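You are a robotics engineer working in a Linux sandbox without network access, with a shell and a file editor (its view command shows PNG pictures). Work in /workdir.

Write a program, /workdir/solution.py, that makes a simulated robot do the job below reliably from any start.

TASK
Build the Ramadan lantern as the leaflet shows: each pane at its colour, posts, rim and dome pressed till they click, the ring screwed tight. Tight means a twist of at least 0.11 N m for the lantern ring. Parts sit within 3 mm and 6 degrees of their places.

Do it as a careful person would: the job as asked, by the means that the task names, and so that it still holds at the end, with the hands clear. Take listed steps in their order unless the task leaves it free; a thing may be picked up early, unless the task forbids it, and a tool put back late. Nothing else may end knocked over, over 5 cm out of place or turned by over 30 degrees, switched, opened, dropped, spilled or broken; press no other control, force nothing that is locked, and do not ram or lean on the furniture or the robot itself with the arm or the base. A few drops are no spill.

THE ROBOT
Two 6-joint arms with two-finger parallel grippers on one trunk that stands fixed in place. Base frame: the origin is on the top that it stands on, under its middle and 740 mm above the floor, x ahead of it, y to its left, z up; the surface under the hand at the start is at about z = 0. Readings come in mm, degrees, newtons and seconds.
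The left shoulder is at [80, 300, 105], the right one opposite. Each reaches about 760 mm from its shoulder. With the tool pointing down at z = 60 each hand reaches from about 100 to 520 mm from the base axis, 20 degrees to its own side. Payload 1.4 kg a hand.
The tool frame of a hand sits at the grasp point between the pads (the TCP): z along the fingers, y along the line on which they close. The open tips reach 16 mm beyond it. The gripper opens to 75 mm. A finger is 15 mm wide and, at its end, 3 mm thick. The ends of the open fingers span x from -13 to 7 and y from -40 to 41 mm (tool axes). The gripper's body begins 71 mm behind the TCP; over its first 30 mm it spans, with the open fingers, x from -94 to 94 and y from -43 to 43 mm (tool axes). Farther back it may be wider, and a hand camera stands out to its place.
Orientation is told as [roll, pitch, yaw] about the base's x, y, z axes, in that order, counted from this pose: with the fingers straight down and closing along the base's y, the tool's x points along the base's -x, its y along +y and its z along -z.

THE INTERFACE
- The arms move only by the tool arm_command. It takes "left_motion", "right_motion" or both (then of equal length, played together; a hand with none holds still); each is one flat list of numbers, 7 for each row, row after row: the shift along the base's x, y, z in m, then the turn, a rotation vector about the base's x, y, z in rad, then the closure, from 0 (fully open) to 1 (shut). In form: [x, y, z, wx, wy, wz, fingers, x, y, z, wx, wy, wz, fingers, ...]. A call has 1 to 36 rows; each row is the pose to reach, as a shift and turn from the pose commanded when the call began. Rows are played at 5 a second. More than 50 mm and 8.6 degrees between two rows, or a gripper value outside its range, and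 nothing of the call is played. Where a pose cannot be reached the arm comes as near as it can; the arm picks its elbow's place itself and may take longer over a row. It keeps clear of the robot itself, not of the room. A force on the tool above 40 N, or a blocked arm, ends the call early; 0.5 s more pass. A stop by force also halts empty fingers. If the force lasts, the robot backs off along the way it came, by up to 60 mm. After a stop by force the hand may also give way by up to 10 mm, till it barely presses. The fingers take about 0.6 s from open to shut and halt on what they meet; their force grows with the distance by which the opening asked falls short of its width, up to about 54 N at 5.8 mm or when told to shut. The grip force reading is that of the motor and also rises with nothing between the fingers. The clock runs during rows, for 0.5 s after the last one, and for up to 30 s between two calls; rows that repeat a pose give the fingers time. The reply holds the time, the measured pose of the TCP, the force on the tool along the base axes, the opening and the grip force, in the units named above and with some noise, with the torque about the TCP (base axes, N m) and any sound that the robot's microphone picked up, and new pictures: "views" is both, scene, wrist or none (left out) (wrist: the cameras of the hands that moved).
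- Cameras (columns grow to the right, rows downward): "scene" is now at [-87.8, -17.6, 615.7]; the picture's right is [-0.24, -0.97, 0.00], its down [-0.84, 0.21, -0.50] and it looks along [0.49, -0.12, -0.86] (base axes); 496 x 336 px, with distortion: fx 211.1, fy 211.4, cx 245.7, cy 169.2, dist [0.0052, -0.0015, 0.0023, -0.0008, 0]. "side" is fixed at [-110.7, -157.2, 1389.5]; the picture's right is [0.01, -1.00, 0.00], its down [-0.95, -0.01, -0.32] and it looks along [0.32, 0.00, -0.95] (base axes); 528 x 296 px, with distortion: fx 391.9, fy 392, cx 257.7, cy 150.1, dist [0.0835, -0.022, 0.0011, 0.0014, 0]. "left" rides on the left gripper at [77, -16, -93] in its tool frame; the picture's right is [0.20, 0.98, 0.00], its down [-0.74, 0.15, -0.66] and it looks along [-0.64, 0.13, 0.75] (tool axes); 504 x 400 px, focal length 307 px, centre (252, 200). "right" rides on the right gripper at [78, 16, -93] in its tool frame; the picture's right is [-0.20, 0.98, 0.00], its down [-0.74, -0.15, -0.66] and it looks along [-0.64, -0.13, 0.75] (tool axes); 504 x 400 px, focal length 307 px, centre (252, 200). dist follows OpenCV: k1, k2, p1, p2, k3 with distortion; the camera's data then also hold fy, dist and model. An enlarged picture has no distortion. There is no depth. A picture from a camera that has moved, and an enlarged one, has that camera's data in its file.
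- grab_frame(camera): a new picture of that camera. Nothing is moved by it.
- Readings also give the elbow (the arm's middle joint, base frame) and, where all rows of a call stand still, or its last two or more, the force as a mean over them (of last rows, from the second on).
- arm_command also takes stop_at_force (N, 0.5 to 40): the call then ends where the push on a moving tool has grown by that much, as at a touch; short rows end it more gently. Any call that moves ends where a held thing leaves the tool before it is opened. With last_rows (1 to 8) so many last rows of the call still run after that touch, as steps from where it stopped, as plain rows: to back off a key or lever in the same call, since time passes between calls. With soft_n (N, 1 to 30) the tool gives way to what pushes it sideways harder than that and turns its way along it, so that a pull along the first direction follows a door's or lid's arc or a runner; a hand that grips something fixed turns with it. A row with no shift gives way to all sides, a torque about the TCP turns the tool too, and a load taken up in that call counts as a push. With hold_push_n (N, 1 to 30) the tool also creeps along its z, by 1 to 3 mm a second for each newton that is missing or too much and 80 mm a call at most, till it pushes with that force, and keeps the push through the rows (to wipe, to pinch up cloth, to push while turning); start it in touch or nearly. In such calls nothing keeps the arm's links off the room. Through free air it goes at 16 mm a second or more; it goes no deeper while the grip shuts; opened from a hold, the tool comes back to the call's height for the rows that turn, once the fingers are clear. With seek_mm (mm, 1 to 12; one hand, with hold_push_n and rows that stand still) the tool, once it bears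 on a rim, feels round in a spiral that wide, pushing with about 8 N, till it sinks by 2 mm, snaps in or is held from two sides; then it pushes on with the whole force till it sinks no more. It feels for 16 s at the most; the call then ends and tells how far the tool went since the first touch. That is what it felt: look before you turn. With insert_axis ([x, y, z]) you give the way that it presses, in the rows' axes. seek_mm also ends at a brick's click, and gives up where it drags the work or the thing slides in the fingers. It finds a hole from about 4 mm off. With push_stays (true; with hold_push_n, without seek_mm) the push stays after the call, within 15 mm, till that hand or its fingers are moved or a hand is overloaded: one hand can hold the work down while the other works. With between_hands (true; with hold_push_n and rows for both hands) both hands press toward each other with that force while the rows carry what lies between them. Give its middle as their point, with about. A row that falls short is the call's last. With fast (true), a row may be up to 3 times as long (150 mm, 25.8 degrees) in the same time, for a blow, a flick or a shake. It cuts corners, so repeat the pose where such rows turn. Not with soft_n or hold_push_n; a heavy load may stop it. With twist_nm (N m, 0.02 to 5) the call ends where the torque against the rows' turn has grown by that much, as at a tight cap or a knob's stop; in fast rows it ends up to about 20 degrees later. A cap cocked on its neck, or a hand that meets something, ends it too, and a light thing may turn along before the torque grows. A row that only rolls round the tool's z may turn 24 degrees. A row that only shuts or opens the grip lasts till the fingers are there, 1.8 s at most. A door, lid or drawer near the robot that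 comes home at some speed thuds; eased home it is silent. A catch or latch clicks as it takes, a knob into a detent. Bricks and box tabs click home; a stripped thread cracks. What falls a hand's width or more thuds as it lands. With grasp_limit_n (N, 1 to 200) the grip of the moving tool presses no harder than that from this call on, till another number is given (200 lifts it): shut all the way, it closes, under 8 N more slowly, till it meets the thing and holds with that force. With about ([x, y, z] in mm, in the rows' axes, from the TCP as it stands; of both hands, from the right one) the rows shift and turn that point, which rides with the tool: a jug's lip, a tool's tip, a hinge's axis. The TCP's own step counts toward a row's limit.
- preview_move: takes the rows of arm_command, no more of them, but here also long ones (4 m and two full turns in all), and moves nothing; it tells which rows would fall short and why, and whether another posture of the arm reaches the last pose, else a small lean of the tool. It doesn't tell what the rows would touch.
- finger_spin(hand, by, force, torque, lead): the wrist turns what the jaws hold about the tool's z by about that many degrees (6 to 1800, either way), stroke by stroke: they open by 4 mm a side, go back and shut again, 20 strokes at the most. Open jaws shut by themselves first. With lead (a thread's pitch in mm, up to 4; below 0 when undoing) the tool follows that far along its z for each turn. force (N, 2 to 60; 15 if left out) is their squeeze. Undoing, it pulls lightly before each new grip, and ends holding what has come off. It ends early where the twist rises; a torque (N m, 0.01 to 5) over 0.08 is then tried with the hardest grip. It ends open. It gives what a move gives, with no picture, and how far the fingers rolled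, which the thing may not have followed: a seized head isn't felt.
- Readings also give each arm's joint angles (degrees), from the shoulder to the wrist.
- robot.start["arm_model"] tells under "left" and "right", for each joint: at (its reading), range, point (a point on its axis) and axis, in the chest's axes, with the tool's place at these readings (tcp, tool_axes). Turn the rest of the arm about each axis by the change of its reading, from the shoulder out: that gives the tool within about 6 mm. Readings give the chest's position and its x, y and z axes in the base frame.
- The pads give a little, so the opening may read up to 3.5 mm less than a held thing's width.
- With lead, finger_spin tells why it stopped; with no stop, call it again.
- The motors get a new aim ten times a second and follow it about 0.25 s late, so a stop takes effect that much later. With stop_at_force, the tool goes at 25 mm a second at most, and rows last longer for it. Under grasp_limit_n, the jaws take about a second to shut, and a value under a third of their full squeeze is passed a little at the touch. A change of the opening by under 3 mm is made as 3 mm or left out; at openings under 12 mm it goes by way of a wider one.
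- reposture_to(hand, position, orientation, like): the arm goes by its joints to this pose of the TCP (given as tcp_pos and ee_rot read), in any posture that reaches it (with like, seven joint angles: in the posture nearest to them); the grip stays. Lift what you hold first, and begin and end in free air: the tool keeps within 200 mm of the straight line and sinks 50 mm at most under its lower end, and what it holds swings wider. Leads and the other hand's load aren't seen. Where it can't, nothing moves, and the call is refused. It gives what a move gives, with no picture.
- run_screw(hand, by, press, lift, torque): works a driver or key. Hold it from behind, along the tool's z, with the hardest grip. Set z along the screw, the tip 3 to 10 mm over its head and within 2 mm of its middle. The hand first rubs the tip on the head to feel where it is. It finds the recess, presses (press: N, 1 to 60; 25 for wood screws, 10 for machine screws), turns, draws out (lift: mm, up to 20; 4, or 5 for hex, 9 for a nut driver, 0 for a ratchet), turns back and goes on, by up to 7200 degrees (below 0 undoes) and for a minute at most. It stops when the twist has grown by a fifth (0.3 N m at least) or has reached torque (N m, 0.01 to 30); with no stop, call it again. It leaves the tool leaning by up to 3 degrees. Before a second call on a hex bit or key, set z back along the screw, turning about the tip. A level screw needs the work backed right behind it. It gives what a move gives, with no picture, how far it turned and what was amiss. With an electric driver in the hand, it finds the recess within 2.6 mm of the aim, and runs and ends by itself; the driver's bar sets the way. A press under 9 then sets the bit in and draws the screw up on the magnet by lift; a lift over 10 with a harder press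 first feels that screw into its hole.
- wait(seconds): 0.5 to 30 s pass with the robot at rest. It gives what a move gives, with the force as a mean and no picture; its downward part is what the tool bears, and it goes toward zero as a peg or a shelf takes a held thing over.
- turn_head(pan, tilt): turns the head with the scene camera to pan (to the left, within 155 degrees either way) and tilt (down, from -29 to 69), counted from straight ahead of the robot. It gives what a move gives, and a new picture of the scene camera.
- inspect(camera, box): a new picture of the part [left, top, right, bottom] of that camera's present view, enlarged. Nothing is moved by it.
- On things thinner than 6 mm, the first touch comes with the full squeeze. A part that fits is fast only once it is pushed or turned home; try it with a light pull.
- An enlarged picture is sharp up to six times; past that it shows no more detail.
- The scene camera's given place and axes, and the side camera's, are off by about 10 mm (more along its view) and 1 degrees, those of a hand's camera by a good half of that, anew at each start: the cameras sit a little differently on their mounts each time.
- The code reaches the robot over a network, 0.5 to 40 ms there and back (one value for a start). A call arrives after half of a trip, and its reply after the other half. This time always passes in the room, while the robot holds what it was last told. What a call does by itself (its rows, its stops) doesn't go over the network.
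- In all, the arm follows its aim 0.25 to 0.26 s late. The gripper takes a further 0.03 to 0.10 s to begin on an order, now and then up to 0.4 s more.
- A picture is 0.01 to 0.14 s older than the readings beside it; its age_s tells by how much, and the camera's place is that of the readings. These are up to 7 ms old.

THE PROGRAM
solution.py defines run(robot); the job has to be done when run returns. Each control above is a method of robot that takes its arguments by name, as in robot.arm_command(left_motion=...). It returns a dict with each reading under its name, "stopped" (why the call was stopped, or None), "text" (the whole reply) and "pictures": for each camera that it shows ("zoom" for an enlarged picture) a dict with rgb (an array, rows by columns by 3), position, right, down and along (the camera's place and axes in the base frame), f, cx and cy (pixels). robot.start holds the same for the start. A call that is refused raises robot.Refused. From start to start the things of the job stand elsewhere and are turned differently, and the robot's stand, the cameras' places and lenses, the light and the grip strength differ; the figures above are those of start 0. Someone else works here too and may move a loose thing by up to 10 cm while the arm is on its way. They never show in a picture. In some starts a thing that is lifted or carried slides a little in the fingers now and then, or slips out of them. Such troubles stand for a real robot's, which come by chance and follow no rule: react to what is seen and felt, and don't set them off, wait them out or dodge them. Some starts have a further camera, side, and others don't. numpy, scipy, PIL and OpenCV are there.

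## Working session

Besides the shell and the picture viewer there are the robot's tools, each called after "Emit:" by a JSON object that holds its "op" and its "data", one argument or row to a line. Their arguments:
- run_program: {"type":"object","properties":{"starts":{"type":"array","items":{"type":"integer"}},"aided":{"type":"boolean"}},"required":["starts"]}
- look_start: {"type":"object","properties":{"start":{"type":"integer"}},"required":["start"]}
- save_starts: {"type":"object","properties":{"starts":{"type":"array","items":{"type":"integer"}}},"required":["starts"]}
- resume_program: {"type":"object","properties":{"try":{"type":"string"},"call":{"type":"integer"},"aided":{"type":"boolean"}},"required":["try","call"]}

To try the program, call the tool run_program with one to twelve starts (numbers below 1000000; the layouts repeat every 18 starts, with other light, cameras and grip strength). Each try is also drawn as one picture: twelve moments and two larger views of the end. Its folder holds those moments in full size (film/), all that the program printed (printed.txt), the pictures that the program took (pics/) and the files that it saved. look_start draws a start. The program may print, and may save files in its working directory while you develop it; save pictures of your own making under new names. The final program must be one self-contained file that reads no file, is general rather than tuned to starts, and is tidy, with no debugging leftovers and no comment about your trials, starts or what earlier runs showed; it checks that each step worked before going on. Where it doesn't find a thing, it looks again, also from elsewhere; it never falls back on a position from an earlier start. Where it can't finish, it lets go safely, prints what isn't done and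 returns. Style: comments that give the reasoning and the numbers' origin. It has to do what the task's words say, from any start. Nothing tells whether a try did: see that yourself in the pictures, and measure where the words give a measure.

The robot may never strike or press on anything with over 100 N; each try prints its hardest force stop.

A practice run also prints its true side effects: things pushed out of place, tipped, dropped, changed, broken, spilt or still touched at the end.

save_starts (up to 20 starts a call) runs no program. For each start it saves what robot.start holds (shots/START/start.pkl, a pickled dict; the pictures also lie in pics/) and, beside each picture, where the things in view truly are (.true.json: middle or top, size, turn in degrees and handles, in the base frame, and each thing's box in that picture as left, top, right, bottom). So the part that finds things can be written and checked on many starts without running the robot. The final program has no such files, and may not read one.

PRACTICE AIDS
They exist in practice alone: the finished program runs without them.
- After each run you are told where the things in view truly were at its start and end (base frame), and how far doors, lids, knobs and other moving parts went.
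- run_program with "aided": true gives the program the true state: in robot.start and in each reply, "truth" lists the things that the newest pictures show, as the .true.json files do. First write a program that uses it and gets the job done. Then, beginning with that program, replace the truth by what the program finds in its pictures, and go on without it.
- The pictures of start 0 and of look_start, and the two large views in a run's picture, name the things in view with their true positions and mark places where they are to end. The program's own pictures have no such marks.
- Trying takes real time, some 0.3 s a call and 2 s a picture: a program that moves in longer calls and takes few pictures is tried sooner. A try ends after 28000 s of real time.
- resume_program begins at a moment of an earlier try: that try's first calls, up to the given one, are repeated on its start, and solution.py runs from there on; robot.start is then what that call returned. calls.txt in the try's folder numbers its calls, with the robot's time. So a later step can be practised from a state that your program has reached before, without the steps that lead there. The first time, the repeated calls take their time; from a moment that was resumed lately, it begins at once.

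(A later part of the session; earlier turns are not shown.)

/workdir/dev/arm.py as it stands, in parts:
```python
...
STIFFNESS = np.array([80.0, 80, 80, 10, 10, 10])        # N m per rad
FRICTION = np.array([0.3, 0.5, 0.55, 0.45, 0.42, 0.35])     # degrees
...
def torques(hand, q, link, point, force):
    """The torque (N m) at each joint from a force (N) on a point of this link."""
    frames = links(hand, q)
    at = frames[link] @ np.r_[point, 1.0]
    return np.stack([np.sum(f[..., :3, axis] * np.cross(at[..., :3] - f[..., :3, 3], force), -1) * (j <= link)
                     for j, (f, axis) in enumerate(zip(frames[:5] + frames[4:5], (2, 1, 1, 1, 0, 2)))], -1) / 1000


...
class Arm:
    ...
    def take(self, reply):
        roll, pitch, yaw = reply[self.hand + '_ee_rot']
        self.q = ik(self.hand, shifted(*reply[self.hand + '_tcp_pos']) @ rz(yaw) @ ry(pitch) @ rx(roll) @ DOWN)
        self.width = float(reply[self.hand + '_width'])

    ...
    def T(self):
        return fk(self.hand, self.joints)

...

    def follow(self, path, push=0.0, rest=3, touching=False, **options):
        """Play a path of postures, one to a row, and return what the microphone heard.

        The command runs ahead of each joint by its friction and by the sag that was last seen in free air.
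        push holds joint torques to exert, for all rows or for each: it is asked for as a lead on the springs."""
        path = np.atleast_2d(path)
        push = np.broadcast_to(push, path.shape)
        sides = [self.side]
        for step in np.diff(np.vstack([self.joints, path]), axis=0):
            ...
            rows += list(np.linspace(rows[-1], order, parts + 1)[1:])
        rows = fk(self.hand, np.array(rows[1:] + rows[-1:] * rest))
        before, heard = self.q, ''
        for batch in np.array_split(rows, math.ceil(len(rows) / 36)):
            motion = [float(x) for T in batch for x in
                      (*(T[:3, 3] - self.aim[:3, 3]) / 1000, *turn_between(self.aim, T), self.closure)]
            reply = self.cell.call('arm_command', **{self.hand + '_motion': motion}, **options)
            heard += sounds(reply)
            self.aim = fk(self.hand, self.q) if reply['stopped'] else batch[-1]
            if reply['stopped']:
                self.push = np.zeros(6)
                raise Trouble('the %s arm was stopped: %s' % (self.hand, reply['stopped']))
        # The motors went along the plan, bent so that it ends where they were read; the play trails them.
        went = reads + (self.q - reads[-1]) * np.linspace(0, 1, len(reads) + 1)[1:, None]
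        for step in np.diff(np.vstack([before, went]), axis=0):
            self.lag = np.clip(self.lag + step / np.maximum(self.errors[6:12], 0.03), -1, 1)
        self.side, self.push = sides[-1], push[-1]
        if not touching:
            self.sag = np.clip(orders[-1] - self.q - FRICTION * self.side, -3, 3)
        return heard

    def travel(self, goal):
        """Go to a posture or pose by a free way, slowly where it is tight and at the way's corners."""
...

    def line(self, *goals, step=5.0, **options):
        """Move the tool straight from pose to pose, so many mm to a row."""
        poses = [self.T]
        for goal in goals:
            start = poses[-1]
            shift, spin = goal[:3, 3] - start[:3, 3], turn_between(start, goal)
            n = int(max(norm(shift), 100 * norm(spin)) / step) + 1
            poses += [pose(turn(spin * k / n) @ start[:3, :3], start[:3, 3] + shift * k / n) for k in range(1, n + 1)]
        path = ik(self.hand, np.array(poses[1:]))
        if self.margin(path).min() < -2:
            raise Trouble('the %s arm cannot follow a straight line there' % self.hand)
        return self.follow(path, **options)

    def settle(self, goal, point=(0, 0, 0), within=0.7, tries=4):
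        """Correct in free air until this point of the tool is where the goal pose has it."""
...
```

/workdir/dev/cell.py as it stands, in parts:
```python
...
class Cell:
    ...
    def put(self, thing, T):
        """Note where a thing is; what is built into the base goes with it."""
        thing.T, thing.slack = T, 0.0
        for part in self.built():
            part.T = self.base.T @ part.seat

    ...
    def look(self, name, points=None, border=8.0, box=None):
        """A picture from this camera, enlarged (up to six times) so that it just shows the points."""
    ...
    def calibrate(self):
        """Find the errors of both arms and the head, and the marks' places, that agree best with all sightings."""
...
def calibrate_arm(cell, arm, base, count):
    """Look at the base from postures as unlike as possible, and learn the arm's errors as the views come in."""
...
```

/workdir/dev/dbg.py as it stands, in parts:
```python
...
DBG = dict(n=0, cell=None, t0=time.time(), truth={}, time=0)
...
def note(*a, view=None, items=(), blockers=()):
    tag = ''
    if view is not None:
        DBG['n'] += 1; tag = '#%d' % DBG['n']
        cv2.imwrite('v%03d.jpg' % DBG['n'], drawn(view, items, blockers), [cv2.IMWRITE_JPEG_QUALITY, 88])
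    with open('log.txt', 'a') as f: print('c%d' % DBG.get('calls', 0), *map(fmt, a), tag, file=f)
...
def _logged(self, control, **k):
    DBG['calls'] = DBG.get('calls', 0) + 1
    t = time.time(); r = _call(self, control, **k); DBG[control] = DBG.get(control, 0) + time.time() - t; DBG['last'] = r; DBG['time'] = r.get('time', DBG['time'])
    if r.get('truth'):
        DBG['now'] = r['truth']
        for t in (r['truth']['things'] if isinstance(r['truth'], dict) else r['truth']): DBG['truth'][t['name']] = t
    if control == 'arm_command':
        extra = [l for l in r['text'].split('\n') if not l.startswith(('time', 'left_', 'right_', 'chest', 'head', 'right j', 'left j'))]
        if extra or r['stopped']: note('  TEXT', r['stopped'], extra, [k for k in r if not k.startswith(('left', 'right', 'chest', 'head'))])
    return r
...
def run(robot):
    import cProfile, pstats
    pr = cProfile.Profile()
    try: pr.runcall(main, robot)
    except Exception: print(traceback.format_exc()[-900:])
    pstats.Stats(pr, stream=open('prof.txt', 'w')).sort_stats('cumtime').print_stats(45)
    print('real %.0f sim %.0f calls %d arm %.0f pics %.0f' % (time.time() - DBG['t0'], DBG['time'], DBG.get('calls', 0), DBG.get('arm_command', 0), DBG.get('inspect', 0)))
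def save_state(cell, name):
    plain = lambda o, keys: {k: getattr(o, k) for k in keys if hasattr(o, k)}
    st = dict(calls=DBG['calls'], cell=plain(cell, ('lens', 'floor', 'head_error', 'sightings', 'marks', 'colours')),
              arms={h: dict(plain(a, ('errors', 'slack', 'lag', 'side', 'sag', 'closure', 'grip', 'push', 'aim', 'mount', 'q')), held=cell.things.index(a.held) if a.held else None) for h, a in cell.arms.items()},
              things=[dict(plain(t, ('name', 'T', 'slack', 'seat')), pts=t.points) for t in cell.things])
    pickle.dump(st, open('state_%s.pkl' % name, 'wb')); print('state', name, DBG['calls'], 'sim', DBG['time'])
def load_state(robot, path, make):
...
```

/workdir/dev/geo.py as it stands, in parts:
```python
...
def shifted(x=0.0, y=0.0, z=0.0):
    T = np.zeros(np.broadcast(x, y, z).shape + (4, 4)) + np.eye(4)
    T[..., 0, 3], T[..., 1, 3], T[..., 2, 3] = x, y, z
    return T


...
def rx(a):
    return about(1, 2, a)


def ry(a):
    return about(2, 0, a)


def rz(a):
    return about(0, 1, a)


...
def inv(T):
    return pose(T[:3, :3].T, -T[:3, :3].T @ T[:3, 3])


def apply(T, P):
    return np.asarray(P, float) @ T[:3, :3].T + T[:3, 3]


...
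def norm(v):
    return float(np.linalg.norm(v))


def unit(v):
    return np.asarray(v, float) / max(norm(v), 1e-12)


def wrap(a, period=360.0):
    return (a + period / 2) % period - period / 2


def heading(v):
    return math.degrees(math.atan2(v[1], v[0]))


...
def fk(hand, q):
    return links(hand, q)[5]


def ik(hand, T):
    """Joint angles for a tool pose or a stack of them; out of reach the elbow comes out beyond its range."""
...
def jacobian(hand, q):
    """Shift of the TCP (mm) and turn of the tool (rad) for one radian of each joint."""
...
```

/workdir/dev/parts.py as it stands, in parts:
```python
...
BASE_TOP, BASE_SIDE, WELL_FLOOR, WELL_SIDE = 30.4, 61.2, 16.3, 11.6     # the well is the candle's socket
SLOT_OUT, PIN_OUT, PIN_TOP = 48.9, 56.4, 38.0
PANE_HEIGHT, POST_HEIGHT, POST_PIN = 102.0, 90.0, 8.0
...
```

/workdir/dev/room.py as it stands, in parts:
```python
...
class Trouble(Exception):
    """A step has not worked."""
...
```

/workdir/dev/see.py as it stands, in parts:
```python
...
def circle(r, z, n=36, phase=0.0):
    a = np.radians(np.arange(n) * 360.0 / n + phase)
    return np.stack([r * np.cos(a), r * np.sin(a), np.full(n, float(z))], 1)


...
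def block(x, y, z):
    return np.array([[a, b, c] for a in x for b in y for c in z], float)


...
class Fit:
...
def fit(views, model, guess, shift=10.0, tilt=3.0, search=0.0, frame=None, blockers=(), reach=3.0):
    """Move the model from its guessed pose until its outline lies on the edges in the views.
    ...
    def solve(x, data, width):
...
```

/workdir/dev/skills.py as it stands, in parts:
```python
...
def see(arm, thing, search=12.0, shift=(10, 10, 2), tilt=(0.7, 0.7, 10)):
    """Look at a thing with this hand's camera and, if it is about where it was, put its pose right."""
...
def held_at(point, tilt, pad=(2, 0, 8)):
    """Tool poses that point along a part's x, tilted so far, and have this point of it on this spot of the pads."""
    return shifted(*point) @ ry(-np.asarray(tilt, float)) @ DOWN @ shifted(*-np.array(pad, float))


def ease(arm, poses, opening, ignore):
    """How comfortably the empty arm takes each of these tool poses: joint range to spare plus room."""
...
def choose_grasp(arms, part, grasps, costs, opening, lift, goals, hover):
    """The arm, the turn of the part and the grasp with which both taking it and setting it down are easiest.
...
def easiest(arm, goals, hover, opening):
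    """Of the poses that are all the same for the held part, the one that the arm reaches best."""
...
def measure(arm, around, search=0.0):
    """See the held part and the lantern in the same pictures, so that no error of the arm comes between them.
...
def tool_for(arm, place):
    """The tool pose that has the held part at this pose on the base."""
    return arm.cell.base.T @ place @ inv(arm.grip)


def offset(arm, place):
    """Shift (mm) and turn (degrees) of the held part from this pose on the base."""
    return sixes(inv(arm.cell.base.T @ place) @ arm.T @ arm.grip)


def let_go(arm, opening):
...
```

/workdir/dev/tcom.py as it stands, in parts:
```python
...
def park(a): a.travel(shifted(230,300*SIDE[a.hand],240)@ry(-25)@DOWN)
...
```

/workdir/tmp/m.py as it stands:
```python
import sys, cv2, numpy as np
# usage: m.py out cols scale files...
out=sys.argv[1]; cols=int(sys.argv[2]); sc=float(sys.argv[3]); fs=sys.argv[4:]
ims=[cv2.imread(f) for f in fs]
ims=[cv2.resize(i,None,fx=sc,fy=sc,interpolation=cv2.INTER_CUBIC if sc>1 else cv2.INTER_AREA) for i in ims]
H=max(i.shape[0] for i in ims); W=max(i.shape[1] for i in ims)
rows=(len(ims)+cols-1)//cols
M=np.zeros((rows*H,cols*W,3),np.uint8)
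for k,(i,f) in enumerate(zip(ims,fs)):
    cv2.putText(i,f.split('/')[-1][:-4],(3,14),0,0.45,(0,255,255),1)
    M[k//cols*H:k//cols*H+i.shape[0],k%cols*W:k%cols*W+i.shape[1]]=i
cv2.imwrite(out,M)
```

Emit:
{"op": "resume_program", "data": {
  "try": "017_start12",
  "call": 60,
  "aided": true
}}

```text
start 12: the program ran to its end; ended at 313 s after 26 calls; force stops 1, the hardest at 43 N; side effects: none; picture: runs/020_start12/film.png
truly, at the start (base frame, mm): lantern base middle [335.0, -110.0, 19.0], turned -87.0 degrees; lantern candle middle [337.0, 400.0, 29.0], turned -149.0 degrees; red pane middle [461.0, 346.0, 56.0], turned 10.0 degrees; green pane middle [475.0, 268.0, 56.0], turned 10.0 degrees; blue pane middle [488.0, 189.0, 56.0], turned 10.0 degrees; red pane middle [468.0, 307.0, 56.0], turned 10.0 degrees; green pane middle [481.0, 228.0, 56.0], turned 10.0 degrees; blue pane middle [495.0, 149.0, 56.0], turned 10.0 degrees; lantern crown middle [174.0, -211.0, 6.0], turned -109.0 degrees; lantern post middle [452.0, 92.0, 54.0], turned -92.0 degrees; lantern post middle [451.0, 52.0, 54.0], turned -92.0 degrees; lantern post middle [449.0, 12.0, 54.0], turned -92.0 degrees; lantern post middle [448.0, -28.0, 54.0], turned -92.0 degrees; lantern post middle [447.0, -68.0, 54.0], turned -92.0 degrees; lantern post middle [445.0, -108.0, 54.0], turned -92.0 degrees; lantern rim middle [295.0, 138.0, 8.0], turned 111.0 degrees
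truly, at the end (base frame, mm): lantern base middle [335.0, -110.0, 19.0], turned -87.0 degrees; lantern candle middle [337.0, 400.0, 29.0], turned -149.0 degrees; red pane middle [461.0, 346.0, 56.0], turned 10.0 degrees; green pane middle [475.0, 268.0, 56.0], turned 10.0 degrees; blue pane middle [488.0, 189.0, 56.0], turned 10.0 degrees; red pane middle [468.0, 307.0, 56.0], turned 10.0 degrees; green pane middle [481.0, 228.0, 56.0], turned 10.0 degrees; blue pane middle [495.0, 149.0, 56.0], turned 10.0 degrees; lantern crown middle [174.0, -211.0, 6.0], turned -109.0 degrees; lantern post middle [452.0, 92.0, 54.0], turned -92.0 degrees; lantern post middle [451.0, 52.0, 54.0], turned -92.0 degrees; lantern post middle [449.0, 12.0, 54.0], turned -92.0 degrees; lantern post middle [448.0, -28.0, 54.0], turned -92.0 degrees; lantern post middle [447.0, -68.0, 54.0], turned -92.0 degrees; lantern post middle [445.0, -108.0, 54.0], turned -92.0 degrees; lantern rim middle [295.0, 138.0, 8.0], turned 111.0 degrees
Traceback (most recent call last):
  File "solution.py", line 1230, in run
    try: pr.runcall(main, robot)
         ~~~~~~~~~~^^^^^^^^^^^^^
  File "solution.py", line 1285, in main
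    a.follow(q,push=torques('right',q,5,(1,0,16),-f*Z),touching=True); rep('f',f,'want',np.degrees(a.push/STIFFNESS))
    ~~~~~~~~^^^^^^^^^^^^^^^^^^^^^^^^^^^^^^^^^^^^^^^^^^^^^^^^^^^^^^^^^
  File "solution.py", line 814, in follow
    raise Trouble('the %s arm was stopped: %s' % (self.hand, reply['stopped']))
<run_path>.Trouble: the right arm was stopped: stopped in row 4 (right hand): the force on the tool passed its limit at 43 N (the readings are from after the stop); the commanded pose is now the measured one

real 65 sim 313 calls 86 arm 49 pics 0
```

```bash
cd /workdir; cat runs/020_start12/log.txt
```

```text
c61 above tip [224.86 -78.84 23.98] lead [-0.22 0.69 0.51 -0.98 0.51 0.64] F [-0.22 0.45 0.75] [-0.03 0. -0.02] 
c62 6 tip [224.64 -74.86 4.85] lead [ 0.26 0.44 0.49 -0.88 0.47 0.31] F [-0.25 -0.53 0.73] [-0.03 -0.01 0.01] 
c63 -3 tip [225.44 -75.16 3.58] lead [-0.02 0.99 1.55 -2.55 0.31 -0.63] F [-0.78 0.14 9.59] [-0.08 0.06 0. ] 
c64 f 5 want [ 0. 0.93 0.85 0.25 -0.01 0. ] tip [225.8 -74.67 4.01] lead [-0.12 1.4 1.42 -0.68 0.36 -0.39] F [-0.34 0.25 8.05] [-0.04 0.04 0.04] 
c65 f 10 want [ 0. 1.86 1.71 0.51 -0.02 0. ] tip [225.95 -74.3 4.29] lead [ 0. 2.32 2.34 -0.32 0.13 -0.4 ] F [-0.27 1.06 13.86] [-0.12 0.04 0.05] 
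c66 f 15 want [ 0. 2.78 2.56 0.76 -0.03 0. ] tip [225.96 -73.79 4.42] lead [ 0.29 3.22 3.26 -0.01 -0.57 -0.39] F [ 0.59 0.58 19.81] [-0.08 0.12 -0.02] 
c67 f 20 want [ 0. 3.71 3.42 1.02 -0.05 0. ] tip [225.82 -73.68 4.37] lead [ 0.28 4. 4.21 0.28 -0.58 -0.36] F [ 0.32 -0.38 22.83] [-0.05 0.11 0.03] 
c68 wait tip [225.82 -73.68 4.37] lead [ 0.28 4. 4.21 0.28 -0.58 -0.36] F [ 0.15 -0.45 23.19] [-0.01 0.08 0.01] 
c69 f 25 want [ 0. 4.64 4.27 1.27 -0.06 0. ] tip [224. -75.22 2.51] lead [ 0.17 4.24 4.68 0.36 -0.49 -0.22] F [ 0.53 0.52 25.14] [ 0.01 0.13 -0.04] 
c70 f 30 want [ 0. 5.57 5.12 1.53 -0.07 0. ] tip [223.93 -75.29 1.32] lead [-0.14 4.57 4.83 0.84 -0.5 0.01] F [ 0.11 0.79 26.17] [-0.02 0.12 0.01] 
c71 f 20 want [ 0. 3.71 3.42 1.02 -0.05 0. ] tip [225.54 -74.41 3.87] lead [-0.27 3.13 2.9 1.07 -0.5 0.18] F [-0.86 -0.08 15.98] [0. 0.04 0. ] 
c72 wait tip [225.54 -74.41 3.87] lead [-0.27 3.13 2.9 1.07 -0.5 0.18] F [-1.4 -0.16 15.74] [ 0.07 -0.01 0.04] 
c73 f 10 want [ 0. 1.86 1.71 0.51 -0.02 0. ] tip [225.33 -75.23 3.43] lead [-0.12 1.31 1.7 0.66 -0.35 0.48] F [0.08 0.45 9.25] [-0.01 0.04 0.02] 
c74 f 0 want [0. 0. 0. 0. 0. 0.] tip [224.55 -75.85 2.82] lead [ 0.09 -0.47 -0.45 0.13 -0.35 0.4 ] F [-0.48 -0.75 -0.81] [ 0.02 -0.01 0. ] 
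c75 up tip [225.87 -72.7 23.9 ] lead [ 0.19 -0.47 -1. 1.05 -0.35 -0.43] F [ 0.33 -0.22 -0.99] [ 0.03 -0.03 0.02] 
c76 above tip [224.83 -74.41 25.89] lead [ 0.31 -0.69 0.86 -1.25 -0.51 -0.58] F [1.42 0.87 0.35] [0. 0.02 0.04] 
c77 6 tip [224.81 -74.28 5.99] lead [ 0.38 0.26 0.86 -1.11 -0.76 -0.63] F [-0.15 0.19 1.1 ] [-0.01 0. 0. ] 
c78 -3 tip [224.57 -74.19 5.39] lead [ 0.05 1.63 2.1 -3.43 -0.52 -0.69] F [-3.78 -6.02 15.52] [-0.13 0.13 0.06] 
c79 f 5 want [ 0. 0.93 1.19 3.16 0.16 -0. ] tip [224.62 -73.14 6.28] lead [ 0.26 1.5 1.99 2.3 -0.55 -0.47] F [0.48 0.48 7.31] [-0.01 0.08 0.08] 
c80   TEXT None ["right hand out of reach, approached as far as the arm can: row 1 (row 1: the arm would meet the robot's body; short by 22.0 mm and 5.0 degrees)"] ['stopped', 'text', 'time', 'truth', 'pictures'] 
c80 f 10 want [ 0. 1.86 2.39 6.33 0.31 -0.01] tip [225.52 -71.93 7.38] lead [-0.3 2.49 2.67 6.74 -0.17 0.35] F [0.7 1. 8.9] [-0.01 0. 0.02] 
c81   TEXT None ["right hand out of reach, approached as far as the arm can: row 1 (row 1: the arm would meet the robot's body; short by 25.0 mm and 5.0 degrees)"] ['stopped', 'text', 'time', 'truth', 'pictures'] 
c81 f 15 want [ 0. 2.79 3.58 9.49 0.47 -0.01] tip [226.49 -70.61 8.7 ] lead [-0.58 3.49 3.7 10.13 0.34 0.36] F [ 0. -0.3 9.7] [-0.01 0.09 0.03] 
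c82   TEXT None ["right hand out of reach, approached as far as the arm can: row 1 (row 1: the arm would meet the robot's body; short by 30.0 mm and 6.0 degrees)"] ['stopped', 'text', 'time', 'truth', 'pictures'] 
c82 f 20 want [ 0. 3.71 4.78 12.66 0.62 -0.02] tip [227.47 -69.28 10.01] lead [-0.58 4.47 5.46 13.53 0.89 0.36] F [ 0.3 0.3 10.1] [0. 0.03 0.04] 
c83 wait tip [227.59 -69.29 10. ] lead [-0.63 4.44 5.47 13.54 1.03 0.4 ] F [ 0.15 -0.27 9.99] [-0.03 0.05 0.07] 
c84   TEXT None ["right hand out of reach, approached as far as the arm can: row 1 (row 1: the arm would meet the robot's body; short by 30.0 mm and 6.0 degrees)"] ['stopped', 'text', 'time', 'truth', 'pictures'] 
c84 f 25 want [ 0. 4.64 5.97 15.82 0.78 -0.02] tip [228.57 -67.96 11.32] lead [-0.63 5.42 7.11 16.94 1.2 0.4 ] F [ 0.4 -1.1 9.8] [-0.01 0.07 0.01] 
c85   TEXT None ["right hand out of reach, approached as far as the arm can: row 1 (row 1: the arm would meet the robot's body; short by 26.0 mm and 6.0 degrees)"] ['stopped', 'text', 'time', 'truth', 'pictures'] 
c85 f 30 want [ 0. 5.57 7.17 18.99 0.93 -0.03] tip [229.54 -66.63 12.66] lead [-0.63 6.4 8.41 20.34 1.37 0.39] F [ 0.4 -0.3 9.7] [-0.03 0.01 0.04] 
c86   TEXT stopped in row 4 (right hand): the force on the tool passed its limit at 43 N (the readings are from after the stop); the commanded pose is now the measured one ['stops so far: 1, the hardest at 43 N', 'stopped in row 4 (right hand): the force on the tool passed its limit at 43 N (the readings are from after the stop); the commanded pose is now the measured one'] ['stopped', 'text', 'time', 'stops so far', 'stopped in row 4 (right hand)', 'truth', 'pictures'] 
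```

```bash
cd /workdir
python3 - <<'E'
import re
p='dev/arm.py'; s=open(p).read()
s=s.replace('''            self.aim = fk(self.hand, self.q) if reply['stopped'] else batch[-1]
            if reply['stopped']:
                self.push = np.zeros(6)
                raise Trouble('the %s arm was stopped: %s' % (self.hand, reply['stopped']))
''','''            self.aim = batch[-1]
            if reply['stopped'] or 'out of reach' in reply['text']:
                # The command has been cut back to somewhere unknown. The force reading tells how far it leads.
                wrench = -np.r_[reply[self.hand + '_contact_force'], reply[self.hand + '_ft_torque']]
                lead = np.degrees(self.torques(wrench) / STIFFNESS) * (not reply['stopped'])
                self.aim, self.push = fk(self.hand, self.q + lead), np.zeros(6)
                raise Trouble('the %s arm fell short: %s' % (self.hand, reply['stopped'] or 'out of reach'))
''')
s=s.replace('''    def follow(self, path''','''    def torques(self, wrench, point=(0, 0, 0)):
        """The joint torques that put this force (N) and moment (N m), in base axes, on a point of the tool."""
        force, moment = np.asarray(wrench[:3], float), np.asarray(wrench[3:], float)
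        moment = moment + np.cross(self.T[:3, :3] @ point, force) / 1000
        return np.r_[force / 1000, moment] @ jacobian(self.hand, self.joints)

    def wrench(self, point=(0, 0, 0)):
        """The force and moment that the joints' springs now put on a point of the tool, beyond their friction."""
        lead = ik(self.hand, self.aim) - self.q - self.sag - FRICTION * self.side
        return np.linalg.solve(np.array([self.torques(w, point) for w in np.eye(6)]).T, np.radians(lead) * STIFFNESS)

    def relax(self, rows=4):
        """Take the push off, where the tool stands."""
        return self.follow([self.joints] * rows, push=np.linspace(self.push, 0 * self.push, rows + 1)[1:], touching=True, rest=2)

    def follow(self, path''')
s=s.replace('''    def line(self, *goals, step=5.0, **options):
        """Move the tool straight from pose to pose, so many mm to a row."""''','''    def line(self, *goals, step=5.0, push=0.0, **options):
        """Move the tool straight from pose to pose, so many mm to a row, while the push changes evenly."""''')
s=s.replace('''        return self.follow(path, **options)

    def settle''','''        return self.follow(path, np.linspace(self.push, np.broadcast_to(push, 6), len(path) + 1)[1:], **options)

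    def settle''')
open(p,'w').write(s)
E
cat > dev/t14.py <<'E'
def drag(arm, goal):
    base = arm.held; centre = apply(arm.grip, (0, 0, 0))
    pull = np.r_[5 * unit(goal[:3, 3] - base.T[:3, 3]), 0, 0, 0]
    for _ in range(20):
        way, spin = (goal[:3, 3] - base.T[:3, 3]) * (1, 1, 0), wrap(heading(goal[:, 0]) - heading(base.T[:, 0]))
        left = max(norm(way), abs(spin))
        note('drag', base.T, left, pull, arm.width, DBG['last'][arm.hand + '_contact_force'])
        if left < 4: break
        share = min(1, 25 / left)
        at = shifted(*base.T[:3, 3])
        arm.line(shifted(*way * share) @ at @ rz(spin * share) @ inv(at) @ arm.T, push=arm.torques(pull * (1, 1, 0, 0, 0, 1) + (0, 0, 2, 0, 0, 0), centre), touching=True)
        pull = arm.wrench(centre)
    arm.relax()
def main(robot):
    cell=load_state(robot,'/workdir/runs/017_start12/state_looked.pkl',make); a=cell.right
    cell.dome.T=shifted(292,-255.3)@rz(58); cell.ring.T=shifted(300,-406.5,13.3)@rz(142)@rx(-102); cell.dome.slack=cell.ring.slack=0
    base=cell.base
    grasps=held_at((0,(WELL_SIDE+BASE_SIDE)/2,BASE_TOP-8),[0,8],(0,0,16))
    goal=shifted(245,-15)@rz(heading(base.T[:,0])+20)
    G=base.alike[:,None]@grasps
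    sc=np.min([ease(a,T@G,66,[base]) for T in (base.T,goal,shifted(z=40)@base.T)],0)-0.03*np.abs(ik('right',goal@G)[...,5])
    g=G.reshape(-1,4,4)[np.argmax(sc)]
    take(a,base,g,66,52.5,0)
    drag(a,goal); note('end',base.T,goal)
    v=cell.look('right',apply(base.T,base.points)); F=fit([v],base.model,base.T,search=10); note('base',F.T,F.share,view=v)
    let_go(a,66); see(a,base)
    save_state(cell,'dragged')
E
./build.sh geo.py see.py body.py parts.py room.py arm.py cell.py skills.py dbg.py tcom.py t14.py
```

```text
(no output)
```

Emit:
{"op": "resume_program", "data": {
  "try": "017_start12",
  "call": 60,
  "aided": true
}}

```text
start 12: the program ran to its end; ended at 312 s after 20 calls; force stops 0; side effects: none; picture: runs/021_start12/film.png
truly, at the start (base frame, mm): lantern base middle [335.0, -110.0, 19.0], turned -87.0 degrees; lantern candle middle [337.0, 400.0, 29.0], turned -149.0 degrees; red pane middle [461.0, 346.0, 56.0], turned 10.0 degrees; green pane middle [475.0, 268.0, 56.0], turned 10.0 degrees; blue pane middle [488.0, 189.0, 56.0], turned 10.0 degrees; red pane middle [468.0, 307.0, 56.0], turned 10.0 degrees; green pane middle [481.0, 228.0, 56.0], turned 10.0 degrees; blue pane middle [495.0, 149.0, 56.0], turned 10.0 degrees; lantern crown middle [174.0, -211.0, 6.0], turned -109.0 degrees; lantern post middle [452.0, 92.0, 54.0], turned -92.0 degrees; lantern post middle [451.0, 52.0, 54.0], turned -92.0 degrees; lantern post middle [449.0, 12.0, 54.0], turned -92.0 degrees; lantern post middle [448.0, -28.0, 54.0], turned -92.0 degrees; lantern post middle [447.0, -68.0, 54.0], turned -92.0 degrees; lantern post middle [445.0, -108.0, 54.0], turned -92.0 degrees; lantern rim middle [295.0, 138.0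, 8.0], turned 111.0 degrees
truly, at the end (base frame, mm): lantern base middle [235.0, -10.0, 19.0], turned -66.0 degrees; lantern candle middle [337.0, 400.0, 29.0], turned -149.0 degrees; red pane middle [461.0, 346.0, 56.0], turned 10.0 degrees; green pane middle [475.0, 268.0, 56.0], turned 10.0 degrees; blue pane middle [488.0, 189.0, 56.0], turned 10.0 degrees; red pane middle [468.0, 307.0, 56.0], turned 10.0 degrees; green pane middle [481.0, 228.0, 56.0], turned 10.0 degrees; blue pane middle [495.0, 149.0, 56.0], turned 10.0 degrees; lantern crown middle [174.0, -211.0, 6.0], turned -109.0 degrees; lantern post middle [452.0, 92.0, 54.0], turned -92.0 degrees; lantern post middle [451.0, 52.0, 54.0], turned -92.0 degrees; lantern post middle [449.0, 12.0, 54.0], turned -92.0 degrees; lantern post middle [448.0, -28.0, 54.0], turned -92.0 degrees; lantern post middle [447.0, -68.0, 54.0], turned -92.0 degrees; lantern post middle [445.0, -108.0, 54.0], turned -92.0 degrees; lantern rim middle [295.0, 138.0, 8.0], turned 111.0 degrees
line 1301, in drag
    arm.line(shifted(*way * share) @ at @ rz(spin * share) @ inv(at) @ arm.T, push=arm.torques(pull * (1, 1, 0, 0, 0, 1) + (0, 0, 2, 0, 0, 0), centre), touching=True)
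    ~~~~~~~~^^^^^^^^^^^^^^^^^^^^^^^^^^^^^^^^^^^^^^^^^^^^^^^^^^^^^^^^^^^^^^^^^^^^^^^^^^^^^^^^^^^^^^^^^^^^^^^^^^^^^^^^^^^^^^^^^^^^^^^^^^^^^^^^^^^^^^^^^^^^^^^^^^^^^^^^^^
  File "solution.py", line 867, in line
    return self.follow(path, np.linspace(self.push, np.broadcast_to(push, 6), len(path) + 1)[1:], **options)
           ~~~~~~~~~~~^^^^^^^^^^^^^^^^^^^^^^^^^^^^^^^^^^^^^^^^^^^^^^^^^^^^^^^^^^^^^^^^^^^^^^^^^^^^^^^^^^^^^^
  File "solution.py", line 832, in follow
    raise Trouble('the %s arm fell short: %s' % (self.hand, reply['stopped'] or 'out of reach'))
<run_path>.Trouble: the right arm fell short: stopped in row 5 (right hand): the held thing left the tool; the commanded pose is now the measured one

real 78 sim 312 calls 80 arm 69 pics 1
```

```bash
cd /workdir; cat runs/021_start12/log.txt
```

```text
c62 see base [ 339.2 -110.17 -0.64 0.18 0.29 -87.47] [ 0.11 0.81 -0.64 0.18 0.29 -0.02] 0.82 345 #1
c64 see base [ 339.37 -109.19 -0.3  0.21 0.37 -87.38] [-0.97 0.22 0.33 0.03 0.08 0.1 ] 0.80 357 #2
c67 at grasp [-0.25 -0.26 -0.4 -0.11 0.01 0.01] 
c68 closed 51.30 51.20 
c69 lifted 51.30 
c69 drag [ 338.76 -110.8  0.2  0.26 -0.06 -87.49] 134.05 [-3.5 3.57 -0.01 0. 0. 0. ] 51.30 [-0.2, 0.8, 1.8] 
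c70 drag [329.92 -98.01 3.31 1.82 -0.72 -85.22] 118.75 [-6.61 4.13 0.44 0.1 -0.35 0.29] 49.30 [6.7, -4.1, 0.8] 
c71 drag [309.24 -81.27 4.24 1.2 -0.71 -81.14] 92.29 [-6.14 4.23 1.66 -0.21 0.08 0.22] 49.30 [7.4, -3.2, 0.0] 
c72 drag [285.9 -59.54 4.51 0.6 -0.11 -77.23] 60.47 [-3.38 3.62 1.98 -0.14 0.46 0.12] 49.30 [4.9, -3.4, -2.0] 
c73 drag [270.12 -42.52 4.49 0.78 -0.6 -73.73] 37.26 [-4.7 1.7 1.33 0.48 -0.29 0.27] 49.30 [4.9, -4.5, -1.0] 
c74 drag [247.73 -30.41 5.54 -0.71 -1.5 -69.11] 15.65 [-4.81 0.31 1.23 0.43 -0.1 0.24] 49.30 [3.9, -3.3, -0.3] 
c75 drag [240.53 -26.1 5.93 -2.49 -2.98 -67.88] 11.96 [-3.93 3.83 2.77 -0.59 0.14 0.19] 49.30 [3.9, -4.4, -0.7] 
c76 drag [240.91 -21.2 5.78 -3.65 -3.52 -67.31] 7.42 [-0.05 11.42 4.3 -1.67 0.93 -0.05] 49.30 [2.9, -7.7, -0.7] 
c77 drag [243.17 -1.85 6.1 -3.14 -0.92 -68.97] 13.28 [-3.53 1.8 -1.46 2.05 -1.25 0.34] 49.00 [-1.4, -8.8, 0.8] 
c78 drag [236.16 -13.56 6.95 -4.17 -0.62 -66.38] 8.96 [-1.8 -2.62 1.12 0.68 0.2 0.22] 49.00 [2.1, 4.9, 0.5] 
c79 drag [240.01 -9.51 6.12 -3.89 -0.45 -66.29] 7.42 [ 3.83 -1.49 3.11 -0.36 1.18 -0.12] 49.00 [-3.7, 2.0, -2.7] 
c80   TEXT stopped in row 5 (right hand): the held thing left the tool; the commanded pose is now the measured one ['stopped in row 5 (right hand): the held thing left the tool; the commanded pose is now the measured one'] ['stopped', 'text', 'time', 'stopped in row 5 (right hand)', 'truth', 'pictures'] 
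```

```bash
cd /workdir; cat > dev/steps.py <<'E'
# ---------------------------------------------------------------- the steps of the leaflet

def drag(arm, goal):
    """Slide the pinched base to the goal. It takes about 7 N, which the arm is asked for beforehand."""
    base, centre = arm.held, arm.grip[:3, 3]
    force, moment = 5.0, 0.0
    for _ in range(16):
        way, spin = (goal[:3, 3] - base.T[:3, 3]) * (1, 1, 0), wrap(heading(goal[:, 0]) - heading(base.T[:, 0]))
        left = max(norm(way), 2 * abs(spin))
        note('drag', base.T, left, force, moment, arm.width, DBG['last'][arm.hand + '_contact_force'])
        if left < 8:
            break
        share = min(1.0, 30 / left)
        there = shifted(*base.T[:2, 3] + share * way[:2]) @ rz(heading(base.T[:, 0]) + share * spin)
        arm.line(there @ inv(arm.grip), push=arm.torques(np.r_[force * way / left, 0, 0, moment], centre), touching=True)
        wrench = arm.wrench(centre)
        force, moment = np.clip(wrench[:3] @ unit(way), 3, 14), np.clip(wrench[5], -0.7, 0.7)
    arm.relax()


# Where to try next (mm) when a part bears on the edge of its opening.
NUDGES = [(0, 0), (0, 0)] + [tuple(p[:2]) for r, n in ((2.2, 6), (4.0, 8)) for p in circle(r, 0, n)]


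def hover(arm, place, around, point=(0, 0, 0), search=0.0):
    """Bring this point of the held part to where it is at this pose on the base, going by fresh pictures."""
    for _ in range(3):
        measure(arm, around, search)
        miss = norm(apply(arm.held.T, point) - apply(arm.cell.base.T @ place, point))
        arm.settle(tool_for(arm, place), apply(arm.grip, point), 0.5)
        note('hover', miss, offset(arm, place))
        search = 0.0
        if miss < 3.0:
            break


def peck(arm, entry, around, point=(0, 0, 0), depth=4.5):
    """Lower the held part into an opening, which it meets at the pose entry; where it bears, try beside that."""
    for nudge in NUDGES:
        there = shifted(*nudge) @ entry
        hover(arm, shifted(z=3) @ there, around, point)
        arm.line(tool_for(arm, shifted(z=-depth) @ there), step=2, touching=True)
        sunk = (apply(arm.cell.base.T @ entry, point) - apply(arm.held.T, point))[2]
        note('peck', nudge, sunk, offset(arm, entry), DBG['last'][arm.hand + '_contact_force'])
        if sunk > 0.45 * depth:
            return
        arm.line(tool_for(arm, shifted(z=3.5) @ there), step=2, touching=True)
    raise Trouble('the %s finds no way into its place' % arm.held.name)


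def fetch(cell, arms, part, grasps, costs, opening, width, lift, seat, height, **doubt):
    """Take the part with the hand and grasp that suit its seat. Returns the arm and the seat, turned to suit it."""
    arm, part.T, grasp = choose_grasp(arms, part, grasps, costs, opening, lift, cell.base.T @ seat @ part.alike, height)
    take(arm, part, grasp, opening, width, lift, **doubt)
    return arm, seat @ part.alike[easiest(arm, cell.base.T @ seat @ part.alike, height, opening)]


def set_candle(cell, candle):
    tilts = np.array([10, 20, 30, 40, 50.0])
    arm, seat = fetch(cell, cell.arms.values(), candle, held_at((0, 0, 44), tilts), 0.1 * tilts, 44, 22, 30,
                      shifted(z=WELL_FLOOR), 35)
    around = block((-60, 60), (-60, 60), (BASE_TOP,))
    arm.travel(tool_for(arm, shifted(z=35) @ seat))
    measure(arm, around, 6)
    peck(arm, shifted(z=10) @ seat, around)
    arm.line(tool_for(arm, shifted(z=-2) @ seat), step=2, touching=True)
    measure(arm, around)
    note('candle down', offset(arm, seat), DBG['last'][arm.hand + '_contact_force'])
    arm.relax()
    let_go(arm, 40)
    candle.seat = shifted(z=WELL_FLOOR)
    cell.put(cell.base, cell.base.T)


def set_pane(cell, pane, slot):
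    tilts = np.array([15, 20, 25, 30, 35, 40, 50.0])
    arm, seat = fetch(cell, cell.arms.values(), pane, held_at((0, 0, PANE_HEIGHT - 12), tilts), 0.15 * tilts, 22, 4, 30,
                      rz(60 * slot + 30) @ shifted(SLOT_OUT, 0, WELL_FLOOR) @ rz(90), 30, shift=(10, 10, 2), tilt=(3, 1.5, 8))
    around = block((-60, 60), (-60, 60), (BASE_TOP,))
    arm.travel(tool_for(arm, shifted(z=32) @ seat))
    measure(arm, around, 6)
    corner = np.array([21.0, 0, 0])
    def slanted(along, height, slant=6.0):
        return seat @ shifted(21 + along, 0, height) @ ry(slant) @ shifted(-21)
    top = BASE_TOP - WELL_FLOOR
    peck(arm, slanted(-3, top - 0.5), around, corner)
    arm.line(*[tool_for(arm, T) for T in (slanted(4, top - 4.5), slanted(4, top - 4.5, 0), slanted(0, top - 8, 0))], step=2, touching=True)
    note('upright', offset(arm, seat), DBG['last'][arm.hand + '_contact_force'])
    arm.line(tool_for(arm, shifted(z=-2) @ seat), step=2, touching=True)
    measure(arm, around)
    note('pane down', offset(arm, seat), DBG['last'][arm.hand + '_contact_force'])
    arm.relax()
    let_go(arm, 14)
    pane.seat = seat
    cell.put(cell.base, cell.base.T)
E
cat > dev/t14.py <<'E'
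def main(robot):
    cell=load_state(robot,'/workdir/runs/017_start12/state_looked.pkl',make); a=cell.right
    cell.dome.T=shifted(292,-255.3)@rz(58); cell.ring.T=shifted(300,-406.5,13.3)@rz(142)@rx(-102); cell.dome.slack=cell.ring.slack=0
    base=cell.base
    grasps=held_at((0,(WELL_SIDE+BASE_SIDE)/2,BASE_TOP-8),[0,8],(0,0,16))
    goal=shifted(245,-15)@rz(heading(base.T[:,0])+20)
    G=base.alike[:,None]@grasps
    sc=np.min([ease(a,T@G,66,[base]) for T in (base.T,goal,shifted(z=40)@base.T)],0)-0.03*np.abs(ik('right',goal@G)[...,5])
    g=G.reshape(-1,4,4)[np.argmax(sc)]
    take(a,base,g,66,52.5,0)
    drag(a,goal); note('end',base.T,goal)
    let_go(a,66); base.T=shifted(*base.T[:2,3])@rz(heading(base.T[:,0])); see(a,base)
    cell.marks.append(np.r_[base.T[:2,3],heading(base.T[:,0])])
    calibrate_arm(cell,a,base,3); park(a); calibrate_arm(cell,cell.left,base,4)
    print(np.array(cell.calibrate()),cell.marks)
    save_state(cell,'dragged')
    set_candle(cell,cell.candle)
    save_state(cell,'candle')
E
./build.sh geo.py see.py body.py parts.py room.py arm.py cell.py skills.py steps.py dbg.py tcom.py t14.py
python3 - <<'E'
import re
p='/workdir/dev/dbg.py'; s=open(p).read()
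s=s.replace("except Exception: print(traceback.format_exc()[-900:])","except Exception as e: print(' < '.join('%s:%d' % (f.name, f.lineno) for f in traceback.extract_tb(e.__traceback__)[:1:-1]), repr(e))")
open(p,'w').write(s)
E
./build.sh geo.py see.py body.py parts.py room.py arm.py cell.py skills.py steps.py dbg.py tcom.py t14.py
```

```text
(no output)
```

Emit:
{"op": "resume_program", "data": {
  "try": "017_start12",
  "call": 60,
  "aided": true
}}

```text
start 12: the program ran to its end; ended at 402 s after 61 calls; force stops 0; side effects: fl candle is still touched; picture: runs/022_start12/film.png
truly, at the start (base frame, mm): lantern base middle [335.0, -110.0, 19.0], turned -87.0 degrees; lantern candle middle [337.0, 400.0, 29.0], turned -149.0 degrees; red pane middle [461.0, 346.0, 56.0], turned 10.0 degrees; green pane middle [475.0, 268.0, 56.0], turned 10.0 degrees; blue pane middle [488.0, 189.0, 56.0], turned 10.0 degrees; red pane middle [468.0, 307.0, 56.0], turned 10.0 degrees; green pane middle [481.0, 228.0, 56.0], turned 10.0 degrees; blue pane middle [495.0, 149.0, 56.0], turned 10.0 degrees; lantern crown middle [174.0, -211.0, 6.0], turned -109.0 degrees; lantern post middle [452.0, 92.0, 54.0], turned -92.0 degrees; lantern post middle [451.0, 52.0, 54.0], turned -92.0 degrees; lantern post middle [449.0, 12.0, 54.0], turned -92.0 degrees; lantern post middle [448.0, -28.0, 54.0], turned -92.0 degrees; lantern post middle [447.0, -68.0, 54.0], turned -92.0 degrees; lantern post middle [445.0, -108.0, 54.0], turned -92.0 degrees; lantern rim middle [295.0, 138.0, 8.0], turned 111.0 degrees
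truly, at the end (base frame, mm): lantern base middle [231.0, -13.0, 19.0], turned -67.0 degrees; lantern candle middle [232.0, -13.0, 45.0], turned 127.0 degrees; red pane middle [461.0, 346.0, 56.0], turned 10.0 degrees; green pane middle [475.0, 268.0, 56.0], turned 10.0 degrees; blue pane middle [488.0, 189.0, 56.0], turned 10.0 degrees; red pane middle [468.0, 307.0, 56.0], turned 10.0 degrees; green pane middle [481.0, 228.0, 56.0], turned 10.0 degrees; blue pane middle [495.0, 149.0, 56.0], turned 10.0 degrees; lantern crown middle [174.0, -211.0, 6.0], turned -109.0 degrees; lantern post middle [452.0, 92.0, 54.0], turned -92.0 degrees; lantern post middle [451.0, 52.0, 54.0], turned -92.0 degrees; lantern post middle [449.0, 12.0, 54.0], turned -92.0 degrees; lantern post middle [448.0, -28.0, 54.0], turned -92.0 degrees; lantern post middle [447.0, -68.0, 54.0], turned -92.0 degrees; lantern post middle [445.0, -108.0, 54.0], turned -92.0 degrees; lantern rim middle [295.0, 138.0, 8.0], turned 111.0 degrees
[ 0.36  4.67  7.58  3.51  5.24  9.47  8.48  5.67  2.86  2.57  4.11  5.42  1.5   2.66  1.87  4.18  4.25  5.83  7.28  3.92  7.88 20.83  8.    7.99] [array([ 336.68, -108.94,  -87.25]), array([233.71, -10.88, -67.94])]
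state dragged 94 sim 363.8
set_candle:1270 < main:1402 KeyError('left_contact_force')
real 242 sim 402 calls 121 arm 200 pics 15
```

```bash
cd /workdir; cat runs/022_start12/log.txt
```

```text
c62 see base [ 339.26 -110.36 -0.58 0.2  0.26 -87.46] [ 0.31 0.86 -0.58 0.2 0.26 -0.01] 0.83 349 #1
c64 see base [ 339.34 -109.14 -0.34 0.22 0.37 -87.36] [-1.22 0.13 0.23 0.03 0.12 0.11] 0.79 358 #2
c66 at grasp [ 0.11 -0.69 0.37 0.18 -0.04 0.03] 
c67 closed 51.90 51.50 
c68 lifted 51.90 
c68 drag [ 339.34 -111.13 0.49 -0.02 0. -87.59] 134.68 5.00 0.00 51.90 [-3.8, -1.3, -0.3] 
c69 drag [328.01 -94.24 4.51 2.26 -0.66 -84.34] 114.75 7.90 0.15 49.30 [6.4, -4.0, 1.7] 
c70 drag [308.97 -71.99 4.46 0.43 0.42 -79.82] 85.67 8.49 0.25 49.30 [5.0, -6.1, 1.8] 
c71 drag [290.98 -53.36 4.91 0.82 0.16 -75.97] 59.88 10.37 0.29 49.30 [8.2, -7.1, 4.8] 
c72 drag [264.07 -28.93 4.74 -0.39 1.54 -71.52] 23.62 9.51 0.30 49.30 [7.6, -7.3, 4.0] 
c73 drag [241.81 -9.35 5.1 0.14 1.34 -67.51] 6.49 7.89 0.35 49.30 [6.0, -5.1, 3.4] 
c74 end [242.02 -10.01 5.59 0.2 0.78 -67.42] [245. -15.  0.  0.  0. -67.45] 
c77 see base [237.81 -10.51 0.37 0.14 0.29 -68.01] [-1.15 -4.08 0.37 0.14 0.29 -0.6 ] 0.86 366 #3
c80 calib right [58.55 1.46 91.85 75.76 1.11 1.86] 0.98 347 [237.52 -9.26 -68.21] #4
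c82 calib right [ -8.34 -23.32 131.98 79.41 49.89 105.24] 0.85 269 [236.55 -9.21 -68.29] #5
c84 calib right [123.45 -26.65 133.62 73.06 -49.13 -92.77] 0.83 267 [236.46 -9.19 -68.32] #6
c88 calib left [-32.96 -19.28 102.29 82.29 -23.41 -27.45] 0.97 309 [234.59 -9.42 -68.06] #7
c90 calib left [-133.67 -21.21 130.73 80.62 50.19 103.37] 0.82 263 [234.15 -10.19 -68. ] #8
c92 calib left [-79.44 -23.95 146.45 13.09 27.39 8.15] 0.74 204 [233.88 -10.91 -67.87] #9
c94 calib left [-60.02 17.33 83.8 74.97 5.83 65.14] 0.85 335 [233.71 -10.91 -67.93] #10
c94 grasp candle 46.81 left [ -4.84 0. 50.67 180. 50. 180. ] 
c96 see candle [328.89 401.11 0.01 1.59 0.34 17.05] [-7.49 3.3 0.01 1.58 0.35 1.05] 0.59 97 #11
c98 see candle [329.61 400.23 -2.13 1.44 0.44 16.29] [ 0.44 -1.11 -2.11 -0.14 0.08 -0.76] 0.34 67 #12
c100 at grasp [ 0.05 -0.5 0.13 0.27 -0.19 0.07] 
c101 closed 20.90 50.40 
c102 lifted 20.90 
c104 lantern [ 0.92 -0.03 -1.4 0.02 -0. 0.55] 0.91 94 
c105 held [ 2.67 0.09 -3.71 0.1 -2.01 -0. ] 0.80 65 scene 0.91 240 rel [ 0.87 1.17 49.51 0.04 -1.76 -0.44] 
c105    #13
c105    #14
c106 lantern [ 0.14 0.01 -0.07 0.03 0.03 -0. ] 0.89 93 
c107 held [ 0.4 0.12 -0.2 0.15 -0.45 0. ] 0.79 64 scene 0.92 242 rel [ 1.12 1.3 49.41 0.16 -2.25 -0.44] 
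c107    #15
c107    #16
c111 hover 20.18 [ 0.5 0.29 -0.52 0.06 0.15 -0.01] 
c112 lantern [-0.54 0.09 0.89 -0.07 -0.32 -0.06] 0.84 132 
c113 held [-1.12 -0.24 4.05 -0.07 0.63 0. ] 0.71 54 scene 0.92 229 rel [-0.91 0.16 31.83 0.11 1.09 -0.03] 
c113    #17
c113    #18
c117 hover 2.70 [ 0.28 -0.76 -0.06 -0.06 0.01 -0.22] 
c118 peck (0, 0) 3.45 [ 0.85 -0.33 -3.14 0.02 -0.32 -0.09] [0.5, -0.5, 0.4] 
c120 lantern [-0.33 -0.17 -0.75 0.1 0.09 0.16] 0.81 150 
c121 held [ 0.08 0.09 0.56 0.09 0.06 -0.01] 0.79 30 scene 0.92 224 rel [ 0.35 0.46 21.79 -0.05 -0.49 0.15] 
c121    #19
c121    #20
```

```bash
cd /workdir; python3 tmp/m.py tmp/a.png 4 0.75 runs/022_start12/v0{11,12,13,14,17,18,19,20}.jpg
python3 - <<'E'
p='/workdir/dev/dbg.py'; s=open(p).read()
s=s.replace("DBG['last'] = r; ","DBG['last'] = r if 'left_contact_force' in r else DBG.get('last'); ")
open(p,'w').write(s)
E
```

```text
(no output)
```

View /workdir/tmp/a.png

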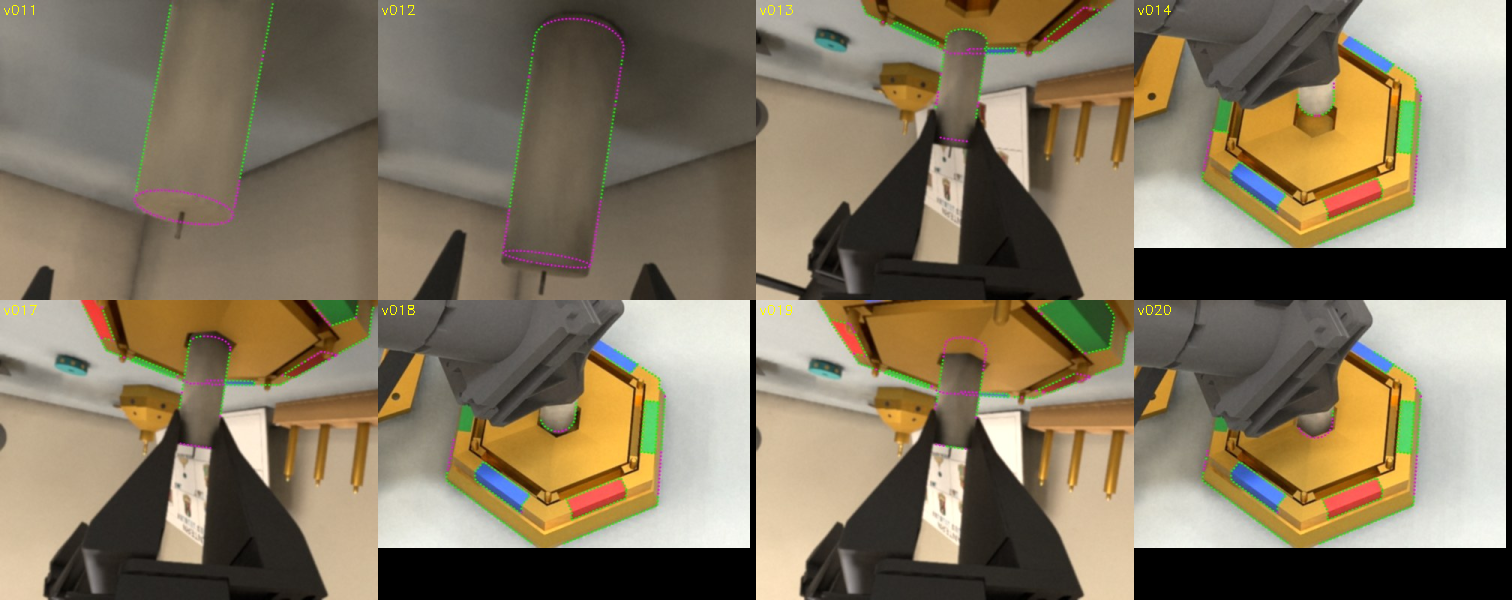

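```bash
cd /workdir; cat > dev/t15.py <<'E'
def main(robot):
    cell=load_state(robot,'/workdir/runs/022_start12/state_dragged.pkl',make)
    set_candle(cell,cell.candle)
    save_state(cell,'candle')
    for slot in range(3):
        pane=[p for p in cell.panes if p.seat is None and p.name.startswith(cell.colours[slot])][-1]
        set_pane(cell,pane,slot)
        save_state(cell,'pane%d'%slot)
E
./build.sh geo.py see.py body.py parts.py room.py arm.py cell.py skills.py steps.py dbg.py tcom.py t15.py
```

```text
(no output)
```

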